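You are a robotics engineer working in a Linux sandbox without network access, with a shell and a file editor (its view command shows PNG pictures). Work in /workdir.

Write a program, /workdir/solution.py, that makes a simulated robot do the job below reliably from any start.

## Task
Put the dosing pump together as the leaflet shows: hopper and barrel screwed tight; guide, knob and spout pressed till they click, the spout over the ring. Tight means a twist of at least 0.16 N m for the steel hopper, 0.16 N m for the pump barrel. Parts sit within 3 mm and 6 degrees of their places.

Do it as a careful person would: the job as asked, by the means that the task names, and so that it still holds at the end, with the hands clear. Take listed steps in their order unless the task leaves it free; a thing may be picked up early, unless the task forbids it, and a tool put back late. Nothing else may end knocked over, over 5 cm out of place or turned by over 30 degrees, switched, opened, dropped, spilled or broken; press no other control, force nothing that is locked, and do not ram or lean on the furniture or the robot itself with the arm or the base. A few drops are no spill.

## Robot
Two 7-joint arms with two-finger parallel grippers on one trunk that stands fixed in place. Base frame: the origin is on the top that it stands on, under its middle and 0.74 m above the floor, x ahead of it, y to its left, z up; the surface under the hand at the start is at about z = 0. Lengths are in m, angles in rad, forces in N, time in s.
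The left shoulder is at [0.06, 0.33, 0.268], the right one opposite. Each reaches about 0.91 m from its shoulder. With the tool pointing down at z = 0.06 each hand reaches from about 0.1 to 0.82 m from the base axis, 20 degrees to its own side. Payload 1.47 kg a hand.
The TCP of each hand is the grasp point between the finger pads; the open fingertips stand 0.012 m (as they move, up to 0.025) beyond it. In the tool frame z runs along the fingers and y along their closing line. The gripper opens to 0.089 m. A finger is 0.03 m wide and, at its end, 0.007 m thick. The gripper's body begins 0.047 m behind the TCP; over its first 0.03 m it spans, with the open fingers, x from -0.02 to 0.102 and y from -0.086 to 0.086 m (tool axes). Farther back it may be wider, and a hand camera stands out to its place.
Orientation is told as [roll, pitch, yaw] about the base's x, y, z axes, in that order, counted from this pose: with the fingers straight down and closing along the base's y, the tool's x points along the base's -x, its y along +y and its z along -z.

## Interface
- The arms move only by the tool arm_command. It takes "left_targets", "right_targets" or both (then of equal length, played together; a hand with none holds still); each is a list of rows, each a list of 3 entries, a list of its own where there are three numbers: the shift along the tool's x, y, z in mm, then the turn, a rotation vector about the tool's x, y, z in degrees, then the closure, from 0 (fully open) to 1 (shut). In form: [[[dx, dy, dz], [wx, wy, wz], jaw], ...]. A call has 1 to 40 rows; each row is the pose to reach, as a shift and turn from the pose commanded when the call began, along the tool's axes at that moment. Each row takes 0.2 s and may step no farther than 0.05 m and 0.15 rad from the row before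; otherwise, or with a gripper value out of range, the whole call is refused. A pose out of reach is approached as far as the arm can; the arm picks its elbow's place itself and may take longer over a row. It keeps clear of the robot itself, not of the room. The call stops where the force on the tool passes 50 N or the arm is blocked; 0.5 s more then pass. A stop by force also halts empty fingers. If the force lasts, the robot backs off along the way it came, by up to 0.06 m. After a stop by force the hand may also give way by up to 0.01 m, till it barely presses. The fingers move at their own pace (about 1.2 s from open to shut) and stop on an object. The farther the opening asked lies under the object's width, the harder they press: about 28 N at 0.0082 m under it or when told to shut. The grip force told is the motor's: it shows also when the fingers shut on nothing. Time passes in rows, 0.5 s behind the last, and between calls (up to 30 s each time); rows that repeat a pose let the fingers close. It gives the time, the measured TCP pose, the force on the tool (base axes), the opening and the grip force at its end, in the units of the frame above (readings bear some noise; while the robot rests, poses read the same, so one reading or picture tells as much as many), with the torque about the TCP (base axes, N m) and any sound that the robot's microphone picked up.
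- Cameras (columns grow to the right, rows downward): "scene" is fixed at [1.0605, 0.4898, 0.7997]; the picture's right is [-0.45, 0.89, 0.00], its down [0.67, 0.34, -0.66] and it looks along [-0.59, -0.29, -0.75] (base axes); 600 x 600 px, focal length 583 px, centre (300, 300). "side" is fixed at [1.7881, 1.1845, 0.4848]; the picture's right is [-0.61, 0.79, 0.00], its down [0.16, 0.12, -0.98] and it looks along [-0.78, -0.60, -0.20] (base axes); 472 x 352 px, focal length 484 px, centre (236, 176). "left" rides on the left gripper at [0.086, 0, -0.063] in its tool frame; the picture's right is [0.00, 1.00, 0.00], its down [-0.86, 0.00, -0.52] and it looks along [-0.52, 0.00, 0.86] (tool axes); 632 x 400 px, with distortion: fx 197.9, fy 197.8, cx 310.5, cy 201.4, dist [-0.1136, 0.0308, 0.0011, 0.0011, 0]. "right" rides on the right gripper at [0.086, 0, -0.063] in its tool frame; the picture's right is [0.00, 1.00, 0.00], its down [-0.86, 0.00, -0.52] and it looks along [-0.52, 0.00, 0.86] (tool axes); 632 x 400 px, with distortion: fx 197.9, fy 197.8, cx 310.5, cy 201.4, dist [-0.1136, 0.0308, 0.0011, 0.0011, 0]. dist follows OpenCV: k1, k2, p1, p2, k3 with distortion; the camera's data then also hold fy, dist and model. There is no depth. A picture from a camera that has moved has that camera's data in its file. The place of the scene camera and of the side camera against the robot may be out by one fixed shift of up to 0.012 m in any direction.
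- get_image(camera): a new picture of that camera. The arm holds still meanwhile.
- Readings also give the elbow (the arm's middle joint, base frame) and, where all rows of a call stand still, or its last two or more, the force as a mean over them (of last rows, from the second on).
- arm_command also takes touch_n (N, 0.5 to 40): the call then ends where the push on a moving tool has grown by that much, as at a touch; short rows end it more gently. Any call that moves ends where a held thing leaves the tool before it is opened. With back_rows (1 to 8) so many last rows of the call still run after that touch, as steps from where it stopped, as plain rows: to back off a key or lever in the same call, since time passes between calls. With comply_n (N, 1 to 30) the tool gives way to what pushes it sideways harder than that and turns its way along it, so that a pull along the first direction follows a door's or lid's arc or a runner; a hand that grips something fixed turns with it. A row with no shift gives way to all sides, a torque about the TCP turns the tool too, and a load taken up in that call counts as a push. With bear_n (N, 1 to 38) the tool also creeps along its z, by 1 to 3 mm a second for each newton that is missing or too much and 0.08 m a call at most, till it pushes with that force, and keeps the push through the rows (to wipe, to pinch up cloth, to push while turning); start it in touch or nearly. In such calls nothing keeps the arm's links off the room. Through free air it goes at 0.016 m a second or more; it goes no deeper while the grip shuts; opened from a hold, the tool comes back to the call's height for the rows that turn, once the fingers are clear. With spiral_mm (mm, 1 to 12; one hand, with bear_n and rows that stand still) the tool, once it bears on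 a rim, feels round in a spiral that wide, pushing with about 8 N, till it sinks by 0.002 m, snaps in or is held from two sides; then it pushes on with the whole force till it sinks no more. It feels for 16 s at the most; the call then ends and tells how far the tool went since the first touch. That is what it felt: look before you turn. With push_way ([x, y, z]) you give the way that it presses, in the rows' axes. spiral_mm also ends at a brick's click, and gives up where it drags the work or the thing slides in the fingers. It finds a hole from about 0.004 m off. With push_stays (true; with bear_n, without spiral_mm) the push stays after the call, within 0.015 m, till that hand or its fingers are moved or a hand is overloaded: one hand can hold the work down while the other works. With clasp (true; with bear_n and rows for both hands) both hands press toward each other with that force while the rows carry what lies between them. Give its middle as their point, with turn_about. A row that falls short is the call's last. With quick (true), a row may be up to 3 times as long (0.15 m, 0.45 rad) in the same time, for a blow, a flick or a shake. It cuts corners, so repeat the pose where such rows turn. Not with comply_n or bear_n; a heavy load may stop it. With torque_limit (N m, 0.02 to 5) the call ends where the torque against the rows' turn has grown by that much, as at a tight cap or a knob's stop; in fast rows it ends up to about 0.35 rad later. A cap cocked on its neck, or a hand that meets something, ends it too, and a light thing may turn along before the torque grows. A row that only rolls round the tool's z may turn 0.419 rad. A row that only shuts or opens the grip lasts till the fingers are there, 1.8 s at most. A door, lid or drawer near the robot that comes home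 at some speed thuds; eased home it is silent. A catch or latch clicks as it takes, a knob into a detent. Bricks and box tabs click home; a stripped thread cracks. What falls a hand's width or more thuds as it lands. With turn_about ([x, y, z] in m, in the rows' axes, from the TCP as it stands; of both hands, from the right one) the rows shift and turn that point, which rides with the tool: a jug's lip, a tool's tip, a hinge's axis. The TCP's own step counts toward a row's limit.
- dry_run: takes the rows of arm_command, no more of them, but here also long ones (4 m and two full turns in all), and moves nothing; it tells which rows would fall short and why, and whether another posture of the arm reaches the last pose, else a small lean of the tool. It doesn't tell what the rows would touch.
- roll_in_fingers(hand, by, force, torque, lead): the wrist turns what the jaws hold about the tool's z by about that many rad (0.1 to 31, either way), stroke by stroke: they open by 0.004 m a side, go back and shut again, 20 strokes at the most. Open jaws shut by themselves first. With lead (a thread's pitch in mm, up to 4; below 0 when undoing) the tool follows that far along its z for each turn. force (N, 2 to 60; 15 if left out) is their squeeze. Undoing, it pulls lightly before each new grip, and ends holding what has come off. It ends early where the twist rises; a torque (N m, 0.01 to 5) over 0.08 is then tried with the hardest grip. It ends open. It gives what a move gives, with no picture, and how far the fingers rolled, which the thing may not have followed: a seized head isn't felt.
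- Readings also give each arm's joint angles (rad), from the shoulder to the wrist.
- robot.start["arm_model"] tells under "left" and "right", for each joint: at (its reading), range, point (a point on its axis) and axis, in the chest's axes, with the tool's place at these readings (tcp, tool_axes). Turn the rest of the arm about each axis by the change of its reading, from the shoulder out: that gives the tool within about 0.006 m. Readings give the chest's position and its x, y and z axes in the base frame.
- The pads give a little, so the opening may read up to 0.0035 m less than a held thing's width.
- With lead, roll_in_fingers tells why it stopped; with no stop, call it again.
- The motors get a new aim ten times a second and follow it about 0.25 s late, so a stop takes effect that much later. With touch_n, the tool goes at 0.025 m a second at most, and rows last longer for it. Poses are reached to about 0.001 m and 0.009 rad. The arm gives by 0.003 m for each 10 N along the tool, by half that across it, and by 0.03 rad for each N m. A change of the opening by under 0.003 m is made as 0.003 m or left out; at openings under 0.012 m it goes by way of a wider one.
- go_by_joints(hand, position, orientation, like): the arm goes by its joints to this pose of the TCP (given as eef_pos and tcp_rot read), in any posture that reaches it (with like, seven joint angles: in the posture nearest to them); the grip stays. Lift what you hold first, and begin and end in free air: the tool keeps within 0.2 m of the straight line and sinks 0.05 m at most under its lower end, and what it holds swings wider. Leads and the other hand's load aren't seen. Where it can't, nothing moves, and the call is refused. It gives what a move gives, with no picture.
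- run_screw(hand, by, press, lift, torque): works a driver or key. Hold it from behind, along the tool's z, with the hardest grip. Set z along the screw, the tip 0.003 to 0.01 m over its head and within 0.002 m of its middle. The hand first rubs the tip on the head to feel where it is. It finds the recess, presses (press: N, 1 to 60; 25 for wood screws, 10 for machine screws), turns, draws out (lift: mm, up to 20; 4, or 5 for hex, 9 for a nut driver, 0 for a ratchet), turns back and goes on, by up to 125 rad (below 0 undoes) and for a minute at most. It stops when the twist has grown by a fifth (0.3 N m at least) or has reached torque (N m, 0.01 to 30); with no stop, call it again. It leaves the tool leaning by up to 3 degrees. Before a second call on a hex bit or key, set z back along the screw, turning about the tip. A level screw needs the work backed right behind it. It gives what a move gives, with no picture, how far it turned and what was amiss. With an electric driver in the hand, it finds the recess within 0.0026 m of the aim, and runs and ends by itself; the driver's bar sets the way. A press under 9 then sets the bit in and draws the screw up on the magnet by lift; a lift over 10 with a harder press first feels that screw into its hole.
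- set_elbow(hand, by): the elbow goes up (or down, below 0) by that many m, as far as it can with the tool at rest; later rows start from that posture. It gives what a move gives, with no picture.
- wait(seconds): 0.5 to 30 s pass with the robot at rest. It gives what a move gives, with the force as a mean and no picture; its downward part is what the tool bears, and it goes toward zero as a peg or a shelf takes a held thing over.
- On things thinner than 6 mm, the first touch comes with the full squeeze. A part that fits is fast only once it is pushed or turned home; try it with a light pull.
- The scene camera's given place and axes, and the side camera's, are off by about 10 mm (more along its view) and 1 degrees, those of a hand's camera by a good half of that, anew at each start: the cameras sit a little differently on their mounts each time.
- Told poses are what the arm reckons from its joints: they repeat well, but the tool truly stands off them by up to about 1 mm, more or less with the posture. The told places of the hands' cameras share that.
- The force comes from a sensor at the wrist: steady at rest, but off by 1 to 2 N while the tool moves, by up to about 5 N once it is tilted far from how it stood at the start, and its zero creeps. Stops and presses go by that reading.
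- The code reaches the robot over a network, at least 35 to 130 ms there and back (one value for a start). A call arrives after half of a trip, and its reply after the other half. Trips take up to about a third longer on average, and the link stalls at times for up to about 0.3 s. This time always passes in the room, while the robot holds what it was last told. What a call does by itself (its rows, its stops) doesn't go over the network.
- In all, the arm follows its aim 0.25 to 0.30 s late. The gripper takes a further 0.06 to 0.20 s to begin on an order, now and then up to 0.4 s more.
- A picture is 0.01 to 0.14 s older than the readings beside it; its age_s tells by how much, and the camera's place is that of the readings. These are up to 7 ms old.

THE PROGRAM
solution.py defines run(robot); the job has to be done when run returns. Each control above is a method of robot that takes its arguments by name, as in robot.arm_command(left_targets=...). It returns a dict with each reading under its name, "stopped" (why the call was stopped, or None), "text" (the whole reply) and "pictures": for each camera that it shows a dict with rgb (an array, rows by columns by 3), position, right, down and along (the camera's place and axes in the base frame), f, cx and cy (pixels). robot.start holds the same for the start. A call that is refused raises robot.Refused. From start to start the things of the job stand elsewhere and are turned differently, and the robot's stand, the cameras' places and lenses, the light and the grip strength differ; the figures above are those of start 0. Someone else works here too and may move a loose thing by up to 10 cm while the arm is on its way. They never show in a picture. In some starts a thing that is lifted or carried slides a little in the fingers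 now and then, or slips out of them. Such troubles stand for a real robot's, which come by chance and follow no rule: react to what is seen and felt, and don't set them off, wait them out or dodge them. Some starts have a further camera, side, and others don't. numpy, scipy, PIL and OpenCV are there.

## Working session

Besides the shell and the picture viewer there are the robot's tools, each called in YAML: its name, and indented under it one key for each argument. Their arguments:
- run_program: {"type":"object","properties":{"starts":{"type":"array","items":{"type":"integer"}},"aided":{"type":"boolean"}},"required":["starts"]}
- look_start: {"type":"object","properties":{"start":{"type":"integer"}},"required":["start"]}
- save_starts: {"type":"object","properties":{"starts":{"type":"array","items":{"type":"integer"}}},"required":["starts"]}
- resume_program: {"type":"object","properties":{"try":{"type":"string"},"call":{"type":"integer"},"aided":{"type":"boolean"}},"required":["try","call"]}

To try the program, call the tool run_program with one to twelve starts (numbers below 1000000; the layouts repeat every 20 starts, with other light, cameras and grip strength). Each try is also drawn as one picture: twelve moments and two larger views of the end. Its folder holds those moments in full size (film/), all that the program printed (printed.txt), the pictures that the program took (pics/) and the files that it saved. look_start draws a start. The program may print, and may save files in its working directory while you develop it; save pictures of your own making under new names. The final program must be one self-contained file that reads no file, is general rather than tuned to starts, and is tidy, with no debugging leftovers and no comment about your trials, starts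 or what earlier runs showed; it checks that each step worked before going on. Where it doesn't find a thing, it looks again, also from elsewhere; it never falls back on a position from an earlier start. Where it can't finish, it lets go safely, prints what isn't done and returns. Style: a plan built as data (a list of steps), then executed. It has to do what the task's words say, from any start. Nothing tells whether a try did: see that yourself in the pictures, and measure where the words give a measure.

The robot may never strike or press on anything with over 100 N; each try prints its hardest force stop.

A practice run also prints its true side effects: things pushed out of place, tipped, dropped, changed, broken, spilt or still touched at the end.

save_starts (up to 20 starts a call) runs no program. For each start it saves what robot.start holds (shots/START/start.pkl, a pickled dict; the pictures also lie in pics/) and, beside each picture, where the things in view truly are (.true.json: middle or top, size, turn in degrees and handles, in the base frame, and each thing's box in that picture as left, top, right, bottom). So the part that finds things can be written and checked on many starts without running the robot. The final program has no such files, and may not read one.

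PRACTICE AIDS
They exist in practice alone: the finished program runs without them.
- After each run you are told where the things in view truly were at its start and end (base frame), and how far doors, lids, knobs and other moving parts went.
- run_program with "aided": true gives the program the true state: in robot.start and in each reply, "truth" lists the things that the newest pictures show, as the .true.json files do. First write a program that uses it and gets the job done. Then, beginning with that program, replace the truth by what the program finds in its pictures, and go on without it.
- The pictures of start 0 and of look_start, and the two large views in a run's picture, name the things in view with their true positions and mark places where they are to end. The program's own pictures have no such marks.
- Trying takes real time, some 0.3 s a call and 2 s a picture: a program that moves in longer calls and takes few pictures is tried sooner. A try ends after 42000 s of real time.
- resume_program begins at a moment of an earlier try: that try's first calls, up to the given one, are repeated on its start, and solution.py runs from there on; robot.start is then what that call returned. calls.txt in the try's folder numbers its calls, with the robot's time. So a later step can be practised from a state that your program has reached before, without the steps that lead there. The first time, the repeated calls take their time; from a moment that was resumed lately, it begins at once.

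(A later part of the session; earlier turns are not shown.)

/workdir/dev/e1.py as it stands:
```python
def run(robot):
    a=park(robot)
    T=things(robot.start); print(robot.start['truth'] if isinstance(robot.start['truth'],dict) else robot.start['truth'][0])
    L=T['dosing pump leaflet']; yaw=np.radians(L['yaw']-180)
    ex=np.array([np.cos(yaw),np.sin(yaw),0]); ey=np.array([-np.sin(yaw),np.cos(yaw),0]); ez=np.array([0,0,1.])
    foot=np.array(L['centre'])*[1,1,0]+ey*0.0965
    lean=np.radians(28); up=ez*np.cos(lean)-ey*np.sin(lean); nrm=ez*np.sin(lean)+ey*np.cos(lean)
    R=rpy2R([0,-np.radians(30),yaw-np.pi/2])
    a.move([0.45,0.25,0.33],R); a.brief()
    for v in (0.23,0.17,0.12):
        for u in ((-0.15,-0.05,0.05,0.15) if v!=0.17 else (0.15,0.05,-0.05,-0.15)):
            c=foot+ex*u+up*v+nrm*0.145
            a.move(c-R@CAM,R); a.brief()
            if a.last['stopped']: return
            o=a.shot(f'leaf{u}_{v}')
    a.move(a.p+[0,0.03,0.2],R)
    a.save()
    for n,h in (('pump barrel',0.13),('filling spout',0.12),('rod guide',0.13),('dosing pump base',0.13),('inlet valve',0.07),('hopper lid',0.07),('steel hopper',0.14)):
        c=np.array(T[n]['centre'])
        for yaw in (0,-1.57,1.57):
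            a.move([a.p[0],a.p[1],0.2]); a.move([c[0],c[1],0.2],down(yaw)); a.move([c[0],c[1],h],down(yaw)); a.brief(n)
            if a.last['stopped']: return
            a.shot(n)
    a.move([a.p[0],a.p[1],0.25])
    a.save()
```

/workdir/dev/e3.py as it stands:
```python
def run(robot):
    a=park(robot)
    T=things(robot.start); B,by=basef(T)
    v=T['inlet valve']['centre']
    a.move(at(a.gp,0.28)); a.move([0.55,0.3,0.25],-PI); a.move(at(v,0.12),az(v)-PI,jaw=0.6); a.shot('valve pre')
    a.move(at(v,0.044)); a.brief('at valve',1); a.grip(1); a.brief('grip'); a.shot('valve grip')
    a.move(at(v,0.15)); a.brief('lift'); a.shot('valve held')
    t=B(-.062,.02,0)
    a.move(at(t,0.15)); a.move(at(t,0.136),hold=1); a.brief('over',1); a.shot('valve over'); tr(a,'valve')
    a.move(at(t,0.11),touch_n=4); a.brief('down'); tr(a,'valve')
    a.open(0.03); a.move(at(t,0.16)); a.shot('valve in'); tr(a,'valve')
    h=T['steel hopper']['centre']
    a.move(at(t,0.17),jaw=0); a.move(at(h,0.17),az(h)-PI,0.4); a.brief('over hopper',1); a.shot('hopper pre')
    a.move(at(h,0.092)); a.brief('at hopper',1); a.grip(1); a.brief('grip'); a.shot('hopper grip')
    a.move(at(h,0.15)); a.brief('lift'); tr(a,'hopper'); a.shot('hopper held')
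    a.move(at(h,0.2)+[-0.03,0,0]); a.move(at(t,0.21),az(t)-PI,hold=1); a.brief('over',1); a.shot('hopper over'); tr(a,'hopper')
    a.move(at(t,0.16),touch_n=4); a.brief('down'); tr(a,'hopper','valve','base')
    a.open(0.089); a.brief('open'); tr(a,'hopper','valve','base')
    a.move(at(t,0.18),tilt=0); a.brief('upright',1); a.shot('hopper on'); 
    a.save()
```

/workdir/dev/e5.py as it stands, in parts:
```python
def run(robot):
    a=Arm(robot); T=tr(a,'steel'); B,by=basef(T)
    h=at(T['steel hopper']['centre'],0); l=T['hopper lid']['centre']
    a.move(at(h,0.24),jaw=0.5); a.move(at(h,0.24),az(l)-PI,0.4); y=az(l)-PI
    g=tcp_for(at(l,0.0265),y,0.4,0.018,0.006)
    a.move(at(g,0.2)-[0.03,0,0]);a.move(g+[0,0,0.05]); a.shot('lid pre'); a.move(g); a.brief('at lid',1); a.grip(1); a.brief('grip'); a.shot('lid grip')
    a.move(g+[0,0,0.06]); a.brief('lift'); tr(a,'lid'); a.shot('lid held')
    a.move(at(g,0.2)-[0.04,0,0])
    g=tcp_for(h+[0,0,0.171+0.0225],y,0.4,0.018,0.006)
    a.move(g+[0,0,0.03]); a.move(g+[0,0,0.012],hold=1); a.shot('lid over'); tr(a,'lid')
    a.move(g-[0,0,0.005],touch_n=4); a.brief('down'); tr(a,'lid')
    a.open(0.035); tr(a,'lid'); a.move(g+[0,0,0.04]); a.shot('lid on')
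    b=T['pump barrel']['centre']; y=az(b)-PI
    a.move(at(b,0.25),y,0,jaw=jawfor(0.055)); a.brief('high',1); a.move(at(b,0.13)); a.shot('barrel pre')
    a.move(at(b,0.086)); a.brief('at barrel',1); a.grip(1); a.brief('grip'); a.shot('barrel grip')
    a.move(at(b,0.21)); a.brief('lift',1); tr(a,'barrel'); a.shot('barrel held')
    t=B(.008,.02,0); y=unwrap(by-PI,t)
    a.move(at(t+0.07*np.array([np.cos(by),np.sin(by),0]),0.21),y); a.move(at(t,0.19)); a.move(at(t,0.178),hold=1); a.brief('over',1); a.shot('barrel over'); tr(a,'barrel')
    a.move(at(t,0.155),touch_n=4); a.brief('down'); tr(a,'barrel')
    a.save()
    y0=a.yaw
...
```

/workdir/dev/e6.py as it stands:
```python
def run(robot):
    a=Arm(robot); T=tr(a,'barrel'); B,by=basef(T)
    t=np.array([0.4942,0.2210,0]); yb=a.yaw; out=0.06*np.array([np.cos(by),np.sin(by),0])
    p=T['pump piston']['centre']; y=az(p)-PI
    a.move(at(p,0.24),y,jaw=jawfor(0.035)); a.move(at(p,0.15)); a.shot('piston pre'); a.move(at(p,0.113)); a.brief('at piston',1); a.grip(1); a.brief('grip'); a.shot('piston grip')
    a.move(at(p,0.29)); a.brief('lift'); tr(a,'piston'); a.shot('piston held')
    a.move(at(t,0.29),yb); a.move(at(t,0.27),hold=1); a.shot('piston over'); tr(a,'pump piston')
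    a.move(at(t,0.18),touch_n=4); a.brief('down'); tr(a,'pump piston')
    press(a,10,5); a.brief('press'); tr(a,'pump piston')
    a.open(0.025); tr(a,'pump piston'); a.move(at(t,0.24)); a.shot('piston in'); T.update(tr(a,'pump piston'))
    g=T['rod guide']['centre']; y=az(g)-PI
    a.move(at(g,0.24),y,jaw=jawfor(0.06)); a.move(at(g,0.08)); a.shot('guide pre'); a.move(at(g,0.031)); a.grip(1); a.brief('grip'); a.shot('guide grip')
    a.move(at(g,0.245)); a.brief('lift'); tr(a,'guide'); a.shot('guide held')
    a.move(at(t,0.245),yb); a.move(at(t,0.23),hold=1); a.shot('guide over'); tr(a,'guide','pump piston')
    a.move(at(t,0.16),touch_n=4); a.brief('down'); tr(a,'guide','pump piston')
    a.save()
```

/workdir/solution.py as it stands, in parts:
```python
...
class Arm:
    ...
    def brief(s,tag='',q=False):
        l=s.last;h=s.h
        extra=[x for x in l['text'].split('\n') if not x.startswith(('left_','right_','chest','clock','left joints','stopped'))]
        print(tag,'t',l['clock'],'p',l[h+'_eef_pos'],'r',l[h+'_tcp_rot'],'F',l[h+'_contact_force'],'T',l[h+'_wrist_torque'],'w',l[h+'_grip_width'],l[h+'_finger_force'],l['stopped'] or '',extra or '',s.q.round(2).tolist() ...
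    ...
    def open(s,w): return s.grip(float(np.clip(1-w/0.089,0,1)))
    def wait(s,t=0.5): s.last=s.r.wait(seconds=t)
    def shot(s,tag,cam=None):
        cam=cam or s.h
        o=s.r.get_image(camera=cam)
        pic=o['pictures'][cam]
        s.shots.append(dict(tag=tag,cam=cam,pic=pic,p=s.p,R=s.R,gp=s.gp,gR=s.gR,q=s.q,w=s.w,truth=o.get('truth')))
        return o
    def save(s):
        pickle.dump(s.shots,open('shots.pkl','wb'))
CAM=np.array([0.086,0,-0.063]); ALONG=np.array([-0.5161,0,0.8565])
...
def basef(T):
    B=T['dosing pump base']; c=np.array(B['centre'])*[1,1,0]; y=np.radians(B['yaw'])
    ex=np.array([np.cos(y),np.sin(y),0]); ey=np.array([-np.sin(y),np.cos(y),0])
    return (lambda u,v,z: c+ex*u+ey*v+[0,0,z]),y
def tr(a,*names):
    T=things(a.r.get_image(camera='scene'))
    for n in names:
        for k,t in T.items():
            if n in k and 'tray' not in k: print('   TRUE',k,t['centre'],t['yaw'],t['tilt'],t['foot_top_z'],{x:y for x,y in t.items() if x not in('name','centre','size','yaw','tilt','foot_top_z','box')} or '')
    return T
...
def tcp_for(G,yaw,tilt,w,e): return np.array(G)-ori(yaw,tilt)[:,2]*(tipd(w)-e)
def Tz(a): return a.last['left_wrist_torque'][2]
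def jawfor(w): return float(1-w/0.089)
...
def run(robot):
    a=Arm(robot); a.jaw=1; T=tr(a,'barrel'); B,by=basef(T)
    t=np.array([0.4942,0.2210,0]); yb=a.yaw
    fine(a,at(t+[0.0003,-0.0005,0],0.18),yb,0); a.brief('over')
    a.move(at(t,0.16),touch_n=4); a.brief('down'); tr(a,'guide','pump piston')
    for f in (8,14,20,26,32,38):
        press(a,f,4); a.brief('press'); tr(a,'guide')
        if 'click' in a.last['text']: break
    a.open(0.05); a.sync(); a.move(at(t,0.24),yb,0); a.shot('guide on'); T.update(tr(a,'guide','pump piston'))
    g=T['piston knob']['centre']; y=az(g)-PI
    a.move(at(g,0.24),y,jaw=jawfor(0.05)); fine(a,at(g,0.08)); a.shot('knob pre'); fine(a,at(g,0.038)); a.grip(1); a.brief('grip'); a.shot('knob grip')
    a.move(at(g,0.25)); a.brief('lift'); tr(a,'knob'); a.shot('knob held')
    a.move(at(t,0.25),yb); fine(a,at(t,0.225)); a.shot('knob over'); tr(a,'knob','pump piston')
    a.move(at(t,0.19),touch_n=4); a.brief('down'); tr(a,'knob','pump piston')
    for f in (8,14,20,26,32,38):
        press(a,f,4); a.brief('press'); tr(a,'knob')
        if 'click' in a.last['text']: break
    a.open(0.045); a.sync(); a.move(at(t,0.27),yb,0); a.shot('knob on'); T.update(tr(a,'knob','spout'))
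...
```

```bash
mkdir -p /workdir/src; cd /workdir; cat > src/a_head.py <<'E'
"""Assembles the dosing pump with the left hand, guided by that hand's camera."""
from dataclasses import dataclass, field

import cv2
import numpy as np
from scipy.spatial.transform import Rotation

PI = np.pi
UP = np.array([0.0, 0.0, 1.0])

# The robot. Lengths are in m, angles in rad, forces in N.
SHOULDER = np.array([0.06, 0.33, 0.268])
TOOL_DOWN = np.diag([-1.0, 1.0, -1.0])
FULL_OPENING = 0.089
CAMERA_PLACE = np.array([0.086, 0.0, -0.063])
RIGHT_HAND_REST = (0.33, -0.40, 0.45)
SIDEWAYS_GIVE = 0.00015

# The pump. Seats are given in the frame of its base plate.
HOPPER_SEAT = (-0.062, 0.020)
BARREL_SEAT = (0.008, 0.020)
SPOUT_SEAT = (0.066, 0.020)
TRAY_FLOOR = 0.004
OVER_LOOSE_PARTS = 0.125
OVER_THE_PUMP = 0.215
THREAD_PITCH = 0.003
TIGHT = 0.26


@dataclass(frozen=True)
class Step:
    """One panel of the leaflet: a part, how to hold it, where it goes and how it is fixed."""
    part: str
    fixing: str     # "rest", "screw" or "click"
    seat: tuple
    entry: float    # height of the part's foot where it first meets its seat
    loose: float    # ... where it comes to rest
    home: float     # ... once it is fixed
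    width: float    # between the fingers
    opening: float  # of the fingers around it
    pad: float      # height over the foot at which the pads hold it
    depth: float    # distance of that point from the fingertips
    tilts: tuple = (0.0, 0.25, 0.4, 0.55)


PLAN = [
    Step("inlet valve", "rest", HOPPER_SEAT, 0.090, 0.078, 0.078, 0.013, 0.035, 0.0215, 0.0065),
    Step("steel hopper", "screw", HOPPER_SEAT, 0.106, 0.084, 0.078, 0.059, 0.089, 0.080, 0.012),
    Step("hopper lid", "rest", HOPPER_SEAT, 0.176, 0.170, 0.170, 0.018, 0.044, 0.0185, 0.006),
    Step("pump barrel", "screw", BARREL_SEAT, 0.090, 0.084, 0.078, 0.0316, 0.055, 0.067, 0.009),
    Step("pump piston", "rest", BARREL_SEAT, 0.153, 0.078, 0.078, 0.010, 0.035, 0.094, 0.010),
    Step("rod guide", "click", BARREL_SEAT, 0.182, 0.146, 0.145, 0.039, 0.060, 0.008, 0.006),
    Step("piston knob", "click", BARREL_SEAT, 0.182, 0.175, 0.174, 0.030, 0.052, 0.018, 0.007),
    Step("filling spout", "click", SPOUT_SEAT, 0.078, 0.065, 0.064, 0.007, 0.030, 0.0362, 0.0, (0.52, 0.62, 0.72)),
]


class Trouble(Exception):
    """A move or a check went wrong; the step may be tried again."""


def wrap(angle):
    return (angle + PI) % (2 * PI) - PI


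def turn(*vector):
    return Rotation.from_rotvec(vector).as_matrix()


def level(angle):
    return np.array([np.cos(angle), np.sin(angle), 0.0])


def at_height(point, z):
    return np.array([point[0], point[1], z])


E
cat > src/c_arm.py <<'E'
def azimuth(point):
    return np.arctan2(point[1] - SHOULDER[1], point[0] - SHOULDER[0])


def easy_yaw(point):
    """The yaw at which the wrist is in the middle of its range, the camera facing outward."""
    return azimuth(point) - PI


def fingertip(width):
    """How far the fingertips stand beyond the TCP at this opening."""
    return np.sqrt(0.055 ** 2 - (width / 2 - 0.009) ** 2) - 0.030


@dataclass(frozen=True)
class Pose:
    """A pose of the TCP. A tilt leans the wrist away from the camera's side."""
    place: np.ndarray
    yaw: float
    tilt: float

    @property
    def axes(self):
        return turn(0, 0, self.yaw) @ turn(0, self.tilt, 0) @ TOOL_DOWN

    @staticmethod
    def putting(tool_point, target, yaw, tilt):
        """The pose that brings a point of the tool frame to the target."""
        return Pose(target - Pose(target, yaw, tilt).axes @ tool_point, yaw, tilt)

    def shifted(self, shift):
        return Pose(self.place + shift, self.yaw, self.tilt)

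    def way_to(self, goal, stride, swing):
        count = int(max(1, np.ceil(np.linalg.norm(goal.place - self.place) / stride),
                        np.ceil(np.hypot(goal.yaw - self.yaw, goal.tilt - self.tilt) / swing)))
        return [Pose(self.place + (goal.place - self.place) * s, self.yaw + (goal.yaw - self.yaw) * s,
                     self.tilt + (goal.tilt - self.tilt) * s) for s in np.arange(1, count + 1) / count]

    def in_reach(self):
        along = self.axes[:, 2]
        to_shoulder = SHOULDER - (self.place - 0.247 * along)
        depth = to_shoulder @ along
        span = np.hypot(depth, np.linalg.norm(to_shoulder - depth * along) - 0.076)
        return 0.16 < span < 0.64 and abs(self.yaw - easy_yaw(self.place)) < PI + 0.1

    def outline(self, opening):
        """Points on the outside of the gripper and its camera."""
        tip, half = fingertip(opening), opening / 2
        corners = [(0.015, half + 0.007, tip), (0.015, half + 0.012, tip - 0.030), (0.016, half + 0.030, tip - 0.048),
                   (0.016, half + 0.038, tip - 0.060), (0.025, 0.060, -0.075), (0.040, 0.050, -0.110)]
        points = [(sx * x, sy * y, z) for x, y, z in corners for sx in (-1, 0, 1) for sy in (-1, 1)]
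        points += [(x, y, -0.047) for x in (0.065, 0.085, 0.105) for y in (-0.024, 0.0, 0.024)]
        return self.place + np.array(points) @ self.axes.T


class Arm:
    """Drives one arm by absolute poses and keeps its latest readings."""

    def __init__(self, robot, side, reading):
        self.robot, self.side, self.reading = robot, side, reading
        self.jaw = self.jaw_for(self.width)
        self.aim = Pose(self.place, self.read("joint angles")[6] + easy_yaw(self.place) if side == "left" else 0.0, 0.0)
        self.resume()

    def read(self, name):
        return np.array(self.reading[f"{self.side}_{name}"])

    @property
    def place(self):
        return self.read("eef_pos")

    @property
    def axes(self):
        return Rotation.from_euler("xyz", self.read("tcp_rot")).as_matrix() @ TOOL_DOWN

    @property
    def force(self):
        return self.read("contact_force")

    @property
    def twist(self):
        return float(self.read("wrist_torque")[2])

    @property
    def width(self):
        return float(self.read("grip_width"))

    @staticmethod
    def jaw_for(opening):
        return float(np.clip(1 - opening / FULL_OPENING, 0, 1))

    def resume(self):
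        """Takes the measured pose for the commanded one."""
        _, tilt, yaw = self.read("tcp_rot")
        self.aim = Pose(self.place, self.aim.yaw + wrap(yaw - self.aim.yaw), tilt)
        self.aim_axes = self.axes

    def rows(self, poses):
        into_tool = self.aim_axes.T
        return [[(1000 * into_tool @ (pose.place - self.aim.place)).tolist(),
                 np.degrees(Rotation.from_matrix(into_tool @ pose.axes).as_rotvec()).tolist(), self.jaw]
                for pose in poses]

    def command(self, rows, **options):
        self.reading = self.robot.arm_command(**{f"{self.side}_targets": rows}, **options)

    def way(self, goals, stride, swing):
        poses = [self.aim]
        for goal in goals:
            poses += poses[-1].way_to(goal, stride, swing)
        return poses[1:]

    def go(self, *goals, stride=0.04, swing=0.13, dwell=0, **options):
        """Moves through the goals; tells whether it got to the last one."""
        poses = self.way(goals, stride, swing)
        poses += poses[-1:] * dwell
        while poses:
            batch, poses = poses[:22], poses[22:]
            self.command(self.rows(batch), **options)
            self.aim, self.aim_axes = batch[-1], batch[-1].axes
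            off = np.linalg.norm(self.place - self.aim.place) + 0.1 * np.linalg.norm(self.axes - self.aim_axes)
            if self.reading["stopped"] or off > 0.012:
                self.resume()
                return False
        return True

    def must_go(self, *goals, **options):
        if not self.go(*goals, **options):
            raise Trouble(f"the arm stopped short ({self.reading['stopped'] or 'out of reach'})")

    def can_go(self, *goals):
        text = self.robot.dry_run(**{f"{self.side}_targets": self.rows(self.way(goals, 0.5, 1.0))})["text"]
        return "short" not in text

    def bring(self, tool_point, target, yaw, tilt):
        """Sets a point of the tool frame on the target, correcting by the readings."""
        goal = Pose.putting(tool_point, target, yaw, tilt)
        self.must_go(goal, dwell=1)
        for _ in range(4):
            miss = target - (self.place + self.axes @ tool_point)
            if np.linalg.norm(miss * [1, 1, 0.5]) < 0.0005 and np.linalg.norm(self.axes - goal.axes) < 0.012:
                break
            self.resume()
            self.must_go(goal, dwell=1)

    def set_opening(self, opening):
        self.jaw = self.jaw_for(opening)
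        self.command([[[0, 0, 0], [0, 0, 0], self.jaw]])

    def rest(self):
        self.reading = self.robot.wait(seconds=0.5)

    def bear(self, force, shift=(0, 0, 0), rows=4, **options):
        """Pushes straight down with this force; tells whether something snapped home."""
        row = [(1000 * self.axes.T @ shift).tolist(), [0, 0, 0], self.jaw]
        self.command([row] * rows, bear_n=force, push_way=(self.axes.T @ -UP).tolist(), **options)
        self.resume()
        return "snap" in self.reading["text"].partition("heard:")[2]


E
cat > src/d_task.py <<'E'
@dataclass
class Hold:
    """How a part sits in the fingers: its foot in the tool frame, and the tilt that sets it upright."""
    foot: np.ndarray
    tilt: float


class Assembly:
    def __init__(self, robot):
        self.robot = robot
        self.arm = None
        self.eyes = None
        self.base = None
        self.places = {}
        self.fitted = []

    # Where things are

    def seat(self, step, z):
        return at_height(self.base.foot + turn(0, 0, self.base.yaw) @ [*step.seat, 0], z)

    def posts(self, without):
        """Everything that the hand could meet, as upright cylinders: x, y, radius, top."""
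        posts = [(*(self.base.foot + turn(0, 0, self.base.yaw) @ [x, 0.02, 0])[:2], 0.028, 0.078)
                 for x in np.linspace(-0.066, 0.066, 5)]
        for step in PLAN:
            if step.part != without:
                foot = self.seat(step, step.home) if step in self.fitted else self.places[step.part].foot
                posts += [(*foot[:2], radius, foot[2] + top) for radius, top in BULK[step.part]]
        return np.array(posts)

    def clearance(self, pose, opening, posts):
        points = pose.outline(opening)[:, None]
        beside = np.linalg.norm(points[..., :2] - posts[:, :2], axis=2) - posts[:, 2]
        return np.maximum(beside, points[..., 2] - posts[:, 3]).min()

    # Moving about

    def route(self, start, goal, hang):
        """From one pose to another over everything; hang is how far the load reaches under the TCP."""
        def ramp(pose):
            low = at_height(pose.place, max(pose.place[2], OVER_LOOSE_PARTS + hang))
            span = np.linalg.norm((low - SHOULDER)[:2])
            high = SHOULDER + level(azimuth(low)) * np.clip(span, 0.27, 0.66)
            return [Pose(low, pose.yaw, pose.tilt),
                    Pose(at_height(high, max(low[2], OVER_THE_PUMP + hang)), pose.yaw, pose.tilt)]
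        return ramp(start) + ramp(goal)[::-1] + [goal]

    def travel(self, goal, hang=0.025):
        self.arm.must_go(*self.route(self.arm.aim, goal, hang))

    def pad_point(self, step):
        return np.array([0, 0, fingertip(step.width) - step.depth])

    def grip_pose(self, step, foot, yaw, tilt):
        height = step.pad + (0.0 if step.part == "steel hopper" else 0.013 * np.sin(tilt))
        return Pose.putting(self.pad_point(step), foot + height * UP, yaw, tilt)

    def grip_poses(self, step, foot, heading, tilt, liked_yaw):
        """The ways to hold a part that stands at foot, each with its cost."""
        posts = self.posts(step.part)
        middle = easy_yaw(foot)
        if step.part == "filling spout":
            yaws = middle + wrap(heading + PI - middle) + 2 * PI * np.array([-1, 0, 1])
        else:
            yaws = middle + np.append(np.linspace(-2.8, 2.8, 29), np.clip(wrap(liked_yaw - middle), -2.8, 2.8))
        found = []
        for yaw in yaws:
            pose = self.grip_pose(step, foot, yaw, tilt)
            if pose.in_reach() and pose.shifted(0.1 * UP).in_reach():
                room = self.clearance(pose, step.opening, posts)
                if room > 0.002:
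                    found.append((0.3 * abs(wrap(yaw - liked_yaw)) + 2 * tilt + 100 * max(0, 0.018 - room), pose))
        return sorted(found, key=lambda item: item[0])

    def seat_poses(self, step, tilt):
        foot = self.seat(step, step.loose)
        liked = self.base.yaw - PI if step.seat == BARREL_SEAT else easy_yaw(foot)
        self_posts = self.grip_poses(step, foot, self.base.yaw - PI / 2, tilt, liked)
        return [pose for _, pose in self_posts]

    def choose_grip(self, step):
        place = self.places[step.part]
        options = [option for tilt in step.tilts if self.seat_poses(step, tilt)
                   for option in self.grip_poses(step, place.foot, place.yaw, tilt, easy_yaw(place.foot))]
        for _, pose in sorted(options, key=lambda item: item[0])[:12]:
            if self.arm.can_go(*self.route(self.arm.aim, pose, 0.025)):
                return pose
        raise Trouble("the hand cannot get at it")

    def choose_seat_pose(self, step, hold, hang):
        for pose in self.seat_poses(step, hold.tilt)[:12]:
            if self.arm.can_go(*self.route(self.arm.aim, pose, hang)):
                return pose
        raise Trouble("the hand cannot get at its seat")

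    # The parts of a step

    def prepare(self):
        right = Arm(self.robot, "right", self.robot.start)
        right.go(Pose(at_height(right.place, RIGHT_HAND_REST[2]), 0.0, 0.0), Pose(np.array(RIGHT_HAND_REST), 0.0, 0.0))
        self.arm = Arm(self.robot, "left", right.reading)
        self.eyes = Eyes(self.robot, self.arm)
        self.arm.jaw = 0.0
        views = []
        for x, y, z, swivel, tilt in SURVEY:
            place = np.array([x, y, z])
            self.arm.must_go(Pose(place, easy_yaw(place) + swivel, tilt))
            views.append(self.eyes.look("survey"))
        self.base, self.places = self.eyes.survey(views)

    def pick(self, step):
        arm = self.arm
        for _ in range(4):
            grip = self.choose_grip(step)
            arm.jaw = arm.jaw_for(step.opening)
            foot = self.places[step.part].foot
            above = Pose.putting(CAMERA_PLACE, foot, grip.yaw, grip.tilt)
            above = Pose(at_height(above.place, max(0.15, grip.place[2] + 0.06)), grip.yaw, grip.tilt)
            self.travel(above if above.in_reach() else grip.shifted(0.1 * UP))
            views = [self.eyes.look(step.part + " above")]
            if self.spot(step, views) > 0.012:
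                continue
            grip = self.aim_at(step, grip)
            arm.must_go(Pose(at_height(grip.place, arm.aim.place[2]), grip.yaw, grip.tilt), grip.shifted(0.04 * UP))
            views.append(self.eyes.look(step.part + " near"))
            if self.spot(step, views) > 0.006:
                continue
            grip = self.aim_at(step, grip)
            arm.bring(np.zeros(3), grip.place + 0.03 * UP, grip.yaw, grip.tilt)
            arm.must_go(arm.aim.shifted(-0.03 * UP), touch_n=6)
            arm.set_opening(0)
            if abs(arm.width - step.width) > 0.004:
                raise Trouble(f"the fingers closed to {1000 * arm.width:.0f} mm")
            foot = arm.axes.T @ (self.places[step.part].foot - arm.place) * [1, 0, 1]
            hold = Hold(foot, grip.tilt)
            self.eyes.look(step.part + " gripped")
            arm.must_go(arm.aim.shifted(0.03 * UP), stride=0.01)
            return hold
        raise Trouble("it does not stay in one place")

    def aim_at(self, step, grip):
        place = self.places[step.part]
        yaw = grip.yaw + wrap(place.yaw + PI - grip.yaw) if step.part == "filling spout" else grip.yaw
        return self.grip_pose(step, place.foot, yaw, grip.tilt)

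    def spot(self, step, views):
        """Updates the place of a loose part; tells how far that is from where it was thought to be."""
        before = self.places[step.part]
        self.places[step.part] = self.eyes.part(step.part, views, before)
        return np.linalg.norm(self.places[step.part].foot - before.foot)

    def spot_base(self, views):
        before = self.base
        self.base = self.eyes.base(views, before)
        return np.linalg.norm(self.base.foot - before.foot) + 0.07 * abs(wrap(self.base.yaw - before.yaw))

    def check_held(self, step):
        if abs(self.arm.width - step.width) > 0.004:
            raise Trouble("it slipped out of the fingers")

    def carry(self, step, hold):
        """Brings the held part to just over its seat."""
        arm = self.arm
        for _ in range(4):
            hang = -(Pose(UP, 0.0, hold.tilt).axes @ hold.foot)[2]
            pose = self.choose_seat_pose(step, hold, hang)
            over = Pose.putting(hold.foot, self.seat(step, step.entry + 0.008), pose.yaw, hold.tilt)
            high = Pose(at_height(over.place, OVER_THE_PUMP + hang), over.yaw, over.tilt)
            aside = high.shifted(0.06 * level(high.yaw))
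            self.travel(aside if aside.in_reach() else high, hang)
            self.check_held(step)
            views = [self.eyes.look(step.part + " aside")]
            if self.spot_base(views) > 0.01:
                continue
            hold = self.eyes.hold(step.part, views, hold)
            yaw = over.yaw + (wrap(self.base.yaw + PI / 2 - over.yaw) if step.part == "filling spout" else 0.0)
            arm.must_go(high, Pose.putting(hold.foot, self.seat(step, step.entry + 0.012), yaw, hold.tilt))
            self.check_held(step)
            views.append(self.eyes.look(step.part + " over"))
            if self.spot_base(views) > 0.005:
                continue
            hold = self.eyes.hold(step.part, views[-1:], hold)
            arm.bring(hold.foot, self.seat(step, step.entry + 0.006), yaw, hold.tilt)
            return hold
        raise Trouble("the pump does not stay in one place")

    def foot_of(self, hold):
        return self.arm.place + self.arm.axes @ hold.foot

    def lower(self, step, hold):
        """Lowers the part into its seat, feeling for it where it lands on a rim."""
        arm = self.arm
        for _ in range(3):
            arm.go(arm.aim.shifted((step.loose - 0.004 - self.foot_of(hold)[2]) * UP), touch_n=4)
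            self.check_held(step)
            self.eyes.note("lowered", step.part, self.foot_of(hold))
            if self.foot_of(hold)[2] < step.loose + 0.002:
                return
            arm.bear(6, rows=3)
            self.eyes.note("pushed", step.part, self.foot_of(hold))
            if self.foot_of(hold)[2] > step.loose + 0.002:
                arm.bear(9, spiral_mm=4)
                self.eyes.note("spiral", step.part, self.foot_of(hold))
            if self.foot_of(hold)[2] < step.loose + 0.002:
                return
        raise Trouble("it does not go into its seat")

    def let_go(self, step):
        arm = self.arm
        arm.set_opening(min(step.opening, step.width + 0.012))
        arm.resume()
        self.eyes.note("let go", step.part)

    def withdraw(self, step):
        arm = self.arm
        back = -arm.axes[:, 2] if step.part == "filling spout" else UP
        arm.must_go(arm.aim.shifted(0.045 * back), stride=0.02)
        arm.set_opening(step.opening + 0.02)

    def rest_fixing(self, step, hold):
        pass

    def free_yaws(self, step, place, opening):
        """The longest stroke that the hand has room for around a part."""
        posts = self.posts(step.part)
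        yaws = easy_yaw(place) + np.arange(-2.8, 2.81, 0.1)
        free = [self.clearance(Pose(place, yaw, 0.0), opening, posts) > 0.007 for yaw in yaws]
        strokes = [(yaws[i], yaws[j]) for i in range(len(yaws)) for j in range(i + 3, min(i + 17, len(yaws)))
                   if all(free[i:j + 1])]
        if not strokes:
            raise Trouble("there is no room to turn it")
        return max(strokes, key=lambda s: s[1] - s[0] - 0.05 * abs(np.mean(s) - self.arm.aim.yaw))

    def screw(self, step, hold):
        arm = self.arm
        opening = step.width + 0.010
        self.let_go(step)
        grip = self.grip_pose(step, self.seat(step, step.loose), arm.aim.yaw, 0.0)
        low, high = self.free_yaws(step, grip.place - (step.loose - step.home) * UP, opening)
        if abs(arm.aim.tilt) > 0.05 or not low - 0.2 < arm.aim.yaw < high + 0.2:
            arm.set_opening(step.opening)
            arm.must_go(arm.aim.shifted(0.045 * UP), stride=0.02)
            self.travel(Pose(grip.place + 0.04 * UP, (low + high) / 2, 0.0))
            arm.must_go(Pose(grip.place, arm.aim.yaw, 0.0), touch_n=6)
        turned = 0.0
        while turned < 7 * PI:
            sunk = min(turned / (2 * PI) * THREAD_PITCH, step.loose - step.home)
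            arm.bring(np.zeros(3), grip.place - sunk * UP, high, 0.0)
            arm.set_opening(0)
            self.check_held(step)
            self.eyes.note("grip", step.part, quiet=True)
            sink = (high - low) / (2 * PI) * THREAD_PITCH
            arm.go(Pose(arm.aim.place - sink * UP, low, 0.0), dwell=1, torque_limit=0.08)
            self.eyes.note("stroke %.2f" % turned, step.part, quiet=not arm.reading["stopped"])
            if arm.reading["stopped"]:
                arm.rest()
            while arm.twist > 0.07 and arm.twist < TIGHT and arm.aim.yaw > low - 0.1:
                arm.go(Pose(arm.aim.place, arm.aim.yaw - 0.04, 0.0), dwell=2)
                self.eyes.note("fine", step.part, quiet=True)
            turned += high - arm.aim.yaw
            if arm.twist >= TIGHT:
                self.eyes.note("tight %.2f" % turned, step.part)
                return
            arm.set_opening(opening)
        raise Trouble("it does not come tight")

    def press(self, step, forces):
        """Presses ever harder, straight down, until the part snaps home."""
        arm = self.arm
        free = arm.force
        for force in forces:
            sideways = (arm.force - free) * [1, 1, 0]
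            snapped = arm.bear(force, SIDEWAYS_GIVE * sideways)
            self.eyes.note("press %d" % force, step.part)
            if snapped:
                return True
        return False

    def click(self, step, hold):
        if self.press(step, (8, 14, 20, 25, 30, 34, 38)):
            return
        raise Trouble("it does not click")

    def do(self, step):
        hold = self.carry(step, self.pick(step))
        self.lower(step, hold)
        {"rest": self.rest_fixing, "screw": self.screw, "click": self.click}[step.fixing](step, hold)
        self.let_go(step)
        self.withdraw(step)
        self.eyes.look(step.part + " fitted")
        self.fitted.append(step)


SURVEY = [(0.40, 0.30, 0.27, 2.0, 0.3), (0.30, 0.22, 0.22, 0.6, 0.2), (0.44, 0.22, 0.22, 0.0, 0.3),
          (0.66, 0.27, 0.20, 0.0, 0.4), (0.66, 0.22, 0.20, -1.2, 0.3), (0.54, 0.22, 0.20, -2.6, 0.0),
          (0.52, 0.20, 0.20, -1.4, 0.0), (0.55, 0.22, 0.20, 0.0, 0.0), (0.50, 0.24, 0.20, 1.4, 0.0)]
BULK = {"inlet valve": [(0.009, 0.028)], "steel hopper": [(0.0295, 0.098)], "hopper lid": [(0.0305, 0.009), (0.009, 0.028)],
        "pump barrel": [(0.022, 0.018), (0.016, 0.075)], "pump piston": [(0.0165, 0.012), (0.005, 0.104)],
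        "rod guide": [(0.0195, 0.015)], "piston knob": [(0.015, 0.024)], "filling spout": [(0.028, 0.056)]}


def run(robot):
    job = Assembly(robot)
    try:
        job.prepare()
        for step in PLAN:
            print("==", step.part)
            job.do(step)
    except Trouble as trouble:
        print("TROUBLE", trouble)
        job.eyes.note("trouble", step.part)
        job.arm.rest(); job.eyes.note("trouble", step.part); job.eyes.look("trouble")
    finally:
        job.eyes.save()
E
cat > src/b_truth.py <<'E'
import pickle
@dataclass
class Place:
    foot: np.ndarray
    yaw: float = 0.0
    lean: float = 0.0
HEIGHT={"inlet valve":.028,"steel hopper":.098,"hopper lid":.028,"pump barrel":.075,"pump piston":.104,"rod guide":.015,"piston knob":.024,"filling spout":.054}
class Eyes:
    def __init__(s,robot,arm):
        s.robot=robot; s.arm=arm; s.shots=[]; s.T={}; s.upd(robot.start); s.n=0
        dr=robot.dry_run
        def dry(**k):
            o=dr(**k); print('  dry:',o['text'][:300].replace('\n',' | ')); return o
        robot.dry_run=dry
    def upd(s,o):
        t=o['truth']; t=t['things'] if isinstance(t,dict) else t
        for x in t: s.T[x['name']]=x
        return t
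    def look(s,tag):
        o=s.robot.get_image(camera='left'); a=s.arm; t=s.upd(o)
        s.shots.append(dict(tag=tag,pic=o['pictures']['left'],p=a.place,R=a.axes,w=a.width,truth=t,clock=a.reading['clock']))
        s.note(tag,tag.rsplit(' ',1)[0],quiet=True)
    def note(s,tag,name,foot=None,quiet=False):
        a=s.arm; l=a.reading; s.upd(l) if l.get('truth') else 0
        extra=[x for x in l['text'].split('\n') if not x.startswith(('left_','right_','chest','clock','left joints','stopped'))]
        t=s.T.get(name); B=s.T['dosing pump base']
        print(' ',tag,'t',l['clock'],'p',l['left_eef_pos'],'y%.2f t%.2f'%(a.aim.yaw,a.aim.tilt),'F',l['left_contact_force'],'T',l['left_wrist_torque'],'w',a.width,'q',np.round(l['left_joint angles'],1).tolist(),'' if foot is None else foot.round(4),l['stopped'] or '',extra or '')
        if t: print('        true',t['centre'],t['yaw'],t['tilt'],t['foot_top_z'],'base',B['centre'][:2],B['yaw'])
    def place(s,name):
        t=s.T[name]; c=np.array(t['centre']); y=np.radians(t['yaw'])
        if name=='filling spout': y-=PI/2; c=c-0.023*level(y)
        return Place(at_height(c,t['foot_top_z'][0]),y)
    def survey(s,views): return s.place('dosing pump base'),{st.part:s.place(st.part) for st in PLAN}
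    def part(s,name,views,before):
        p=s.place(name)
        if np.linalg.norm(p.foot-before.foot)>0.003: print('MOVED',name,before,p)
        return p
    def base(s,views,before): return s.part('dosing pump base',views,before)
    def hold(s,name,views,hold):
        f=s.arm.axes.T@(s.place(name).foot-s.arm.place)
        print('   hold',name,hold.foot.round(4),f.round(4),s.T[name]['tilt'])
        if np.linalg.norm((f-hold.foot)*[1,0,1])>0.002: print('SLID'); return Hold(f*[1,0,1],hold.tilt)
        return hold
    def save(s): pickle.dump(s.shots,open('shots.pkl','wb'))


E
cat src/a_head.py src/b_truth.py src/c_arm.py src/d_task.py > solution.py; python3 -c "import solution"; sed -i 's/return "short" not in text/return True/' solution.py
```

```text
(no output)
```

run_program:
  starts: [0]
  aided: true

```text
start 0: the program ran to its end; ended at 7604 s after 6250 calls; force stops 0; side effects: none; picture: runs/012_start0/film.png
truly, at the start (base frame, m): dosing pump base middle [0.517, 0.175, 0.045], turned 13.0 degrees; inlet valve middle [0.754, 0.334, 0.018], turned 174.0 degrees; pump piston middle [0.325, 0.17, 0.056], turned 180.0 degrees; hopper lid middle [0.832, 0.311, 0.018], turned 174.0 degrees; steel hopper middle [0.816, 0.207, 0.053], turned 174.0 degrees; pump barrel middle [0.245, 0.17, 0.042], turned 180.0 degrees; rod guide middle [0.327, 0.235, 0.012], turned 180.0 degrees; piston knob middle [0.327, 0.302, 0.016], turned 180.0 degrees; filling spout middle [0.25, 0.298, 0.052], turned 180.0 degrees; washed pump tray middle [0.285, 0.23, 0.02], turned 180.0 degrees
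truly, at the end (base frame, m): dosing pump base middle [0.52, 0.168, 0.045], turned 6.0 degrees; inlet valve middle [0.456, 0.181, 0.092], turned 145.0 degrees; pump piston middle [0.325, 0.17, 0.056], turned 180.0 degrees; hopper lid middle [0.832, 0.311, 0.018], turned 174.0 degrees; steel hopper middle [0.456, 0.182, 0.127], turned 159.0 degrees; pump barrel middle [0.245, 0.17, 0.042], turned 180.0 degrees; rod guide middle [0.327, 0.235, 0.012], turned 180.0 degrees; piston knob middle [0.327, 0.302, 0.016], turned 180.0 degrees; filling spout middle [0.25, 0.298, 0.052], turned 180.0 degrees; washed pump tray middle [0.285, 0.23, 0.02], turned 180.0 degrees; dosing pump leaflet middle [0.645, -0.049, 0.133], turned 170.0 degrees; washed hopper tray middle [0.792, 0.265, 0.006], turned 174.0 degrees; spa pack middle [0.305, 0.105, -0.187], turned 180.0 degrees; type holder middle [0.685, 0.111, -0.183], turned 180.0 degrees
asked; the commanded pose is now the measured one 
        true [0.456, 0.182, 0.127] 159.0 0 [0.078, 0.176] base [0.52, 0.168] 6.0
  grip t 7584.1 p [0.4519, 0.1809, 0.1669] y-2.71 t0.00 F [1.8, 0.0, -0.1] T [0.01, 0.28, -0.03] w 0.0573 q [0.1, -0.1, 0.2, 2.3, 0.0, 0.9, 0.8]   
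        true [0.456, 0.182, 0.127] 159.0 0 [0.078, 0.176] base [0.52, 0.168] 6.0
  stroke 21.97 t 7585.0 p [0.4518, 0.1809, 0.1669] y-2.71 t-0.00 F [1.7, 0.5, -0.2] T [0.02, 0.3, -0.3] w 0.0573 q [0.1, -0.1, 0.2, 2.3, 0.0, 0.9, 0.8]  stopped in row 2 (left hand): the torque grew by the amount asked; the commanded pose is now the measured one 
        true [0.456, 0.182, 0.127] 159.0 0 [0.078, 0.176] base [0.52, 0.168] 6.0
  grip t 7590.5 p [0.4518, 0.1808, 0.1669] y-2.71 t0.00 F [1.9, 0.1, -0.1] T [0.0, 0.3, -0.03] w 0.0573 q [0.1, -0.1, 0.2, 2.3, 0.0, 0.9, 0.8]   
        true [0.456, 0.182, 0.127] 159.0 0 [0.078, 0.176] base [0.52, 0.168] 6.0
  stroke 21.97 t 7591.4 p [0.4517, 0.1809, 0.1669] y-2.71 t-0.00 F [1.9, 0.5, -0.1] T [0.03, 0.29, -0.3] w 0.0573 q [0.1, -0.1, 0.2, 2.3, 0.0, 0.9, 0.8]  stopped in row 2 (left hand): the torque grew by the amount asked; the commanded pose is now the measured one 
        true [0.456, 0.182, 0.127] 159.0 0 [0.078, 0.176] base [0.52, 0.168] 6.0
  grip t 7599.9 p [0.4518, 0.1805, 0.1668] y-2.71 t0.00 F [0.1, 2.6, 0.5] T [-0.02, 0.26, -0.05] w 0.0573 q [0.1, -0.1, 0.2, 2.3, 0.0, 0.9, 0.8]   
        true [0.456, 0.182, 0.127] 159.0 0 [0.078, 0.176] base [0.52, 0.168] 6.0
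  stroke 21.98 t 7600.8 p [0.4518, 0.1806, 0.1668] y-2.72 t-0.00 F [1.7, 1.0, -0.3] T [0.0, 0.29, -0.3] w 0.0573 q [0.1, -0.1, 0.2, 2.3, 0.0, 0.9, 0.8]  stopped in row 2 (left hand): the torque grew by the amount asked; the commanded pose is now the measured one 
        true [0.456, 0.182, 0.127] 159.0 0 [0.078, 0.176] base [0.52, 0.168] 6.0
TROUBLE it does not come tight
  trouble t 7603.2 p [0.4518, 0.1806, 0.1667] y-2.72 t-0.00 F [1.8, 0.0, -0.4] T [0.01, 0.28, -0.03] w 0.0687 q [0.1, -0.1, 0.2, 2.3, 0.0, 0.9, 0.8]   
        true [0.456, 0.182, 0.127] 159.0 0 [0.078, 0.176] base [0.52, 0.168] 6.0
  trouble t 7604.3 p [0.4518, 0.1806, 0.1667] y-2.72 t-0.00 F [1.8, 0.0, -0.4] T [0.0, 0.28, -0.02] w 0.0687 q [0.1, -0.1, 0.2, 2.3, 0.0, 0.9, 0.8]   
        true [0.456, 0.182, 0.127] 159.0 0 [0.078, 0.176] base [0.52, 0.168] 6.0
  trouble t 7604.3 p [0.4518, 0.1806, 0.1667] y-2.72 t-0.00 F [1.8, 0.0, -0.4] T [0.0, 0.28, -0.02] w 0.0687 q [0.1, -0.1, 0.2, 2.3, 0.0, 0.9, 0.8]
```

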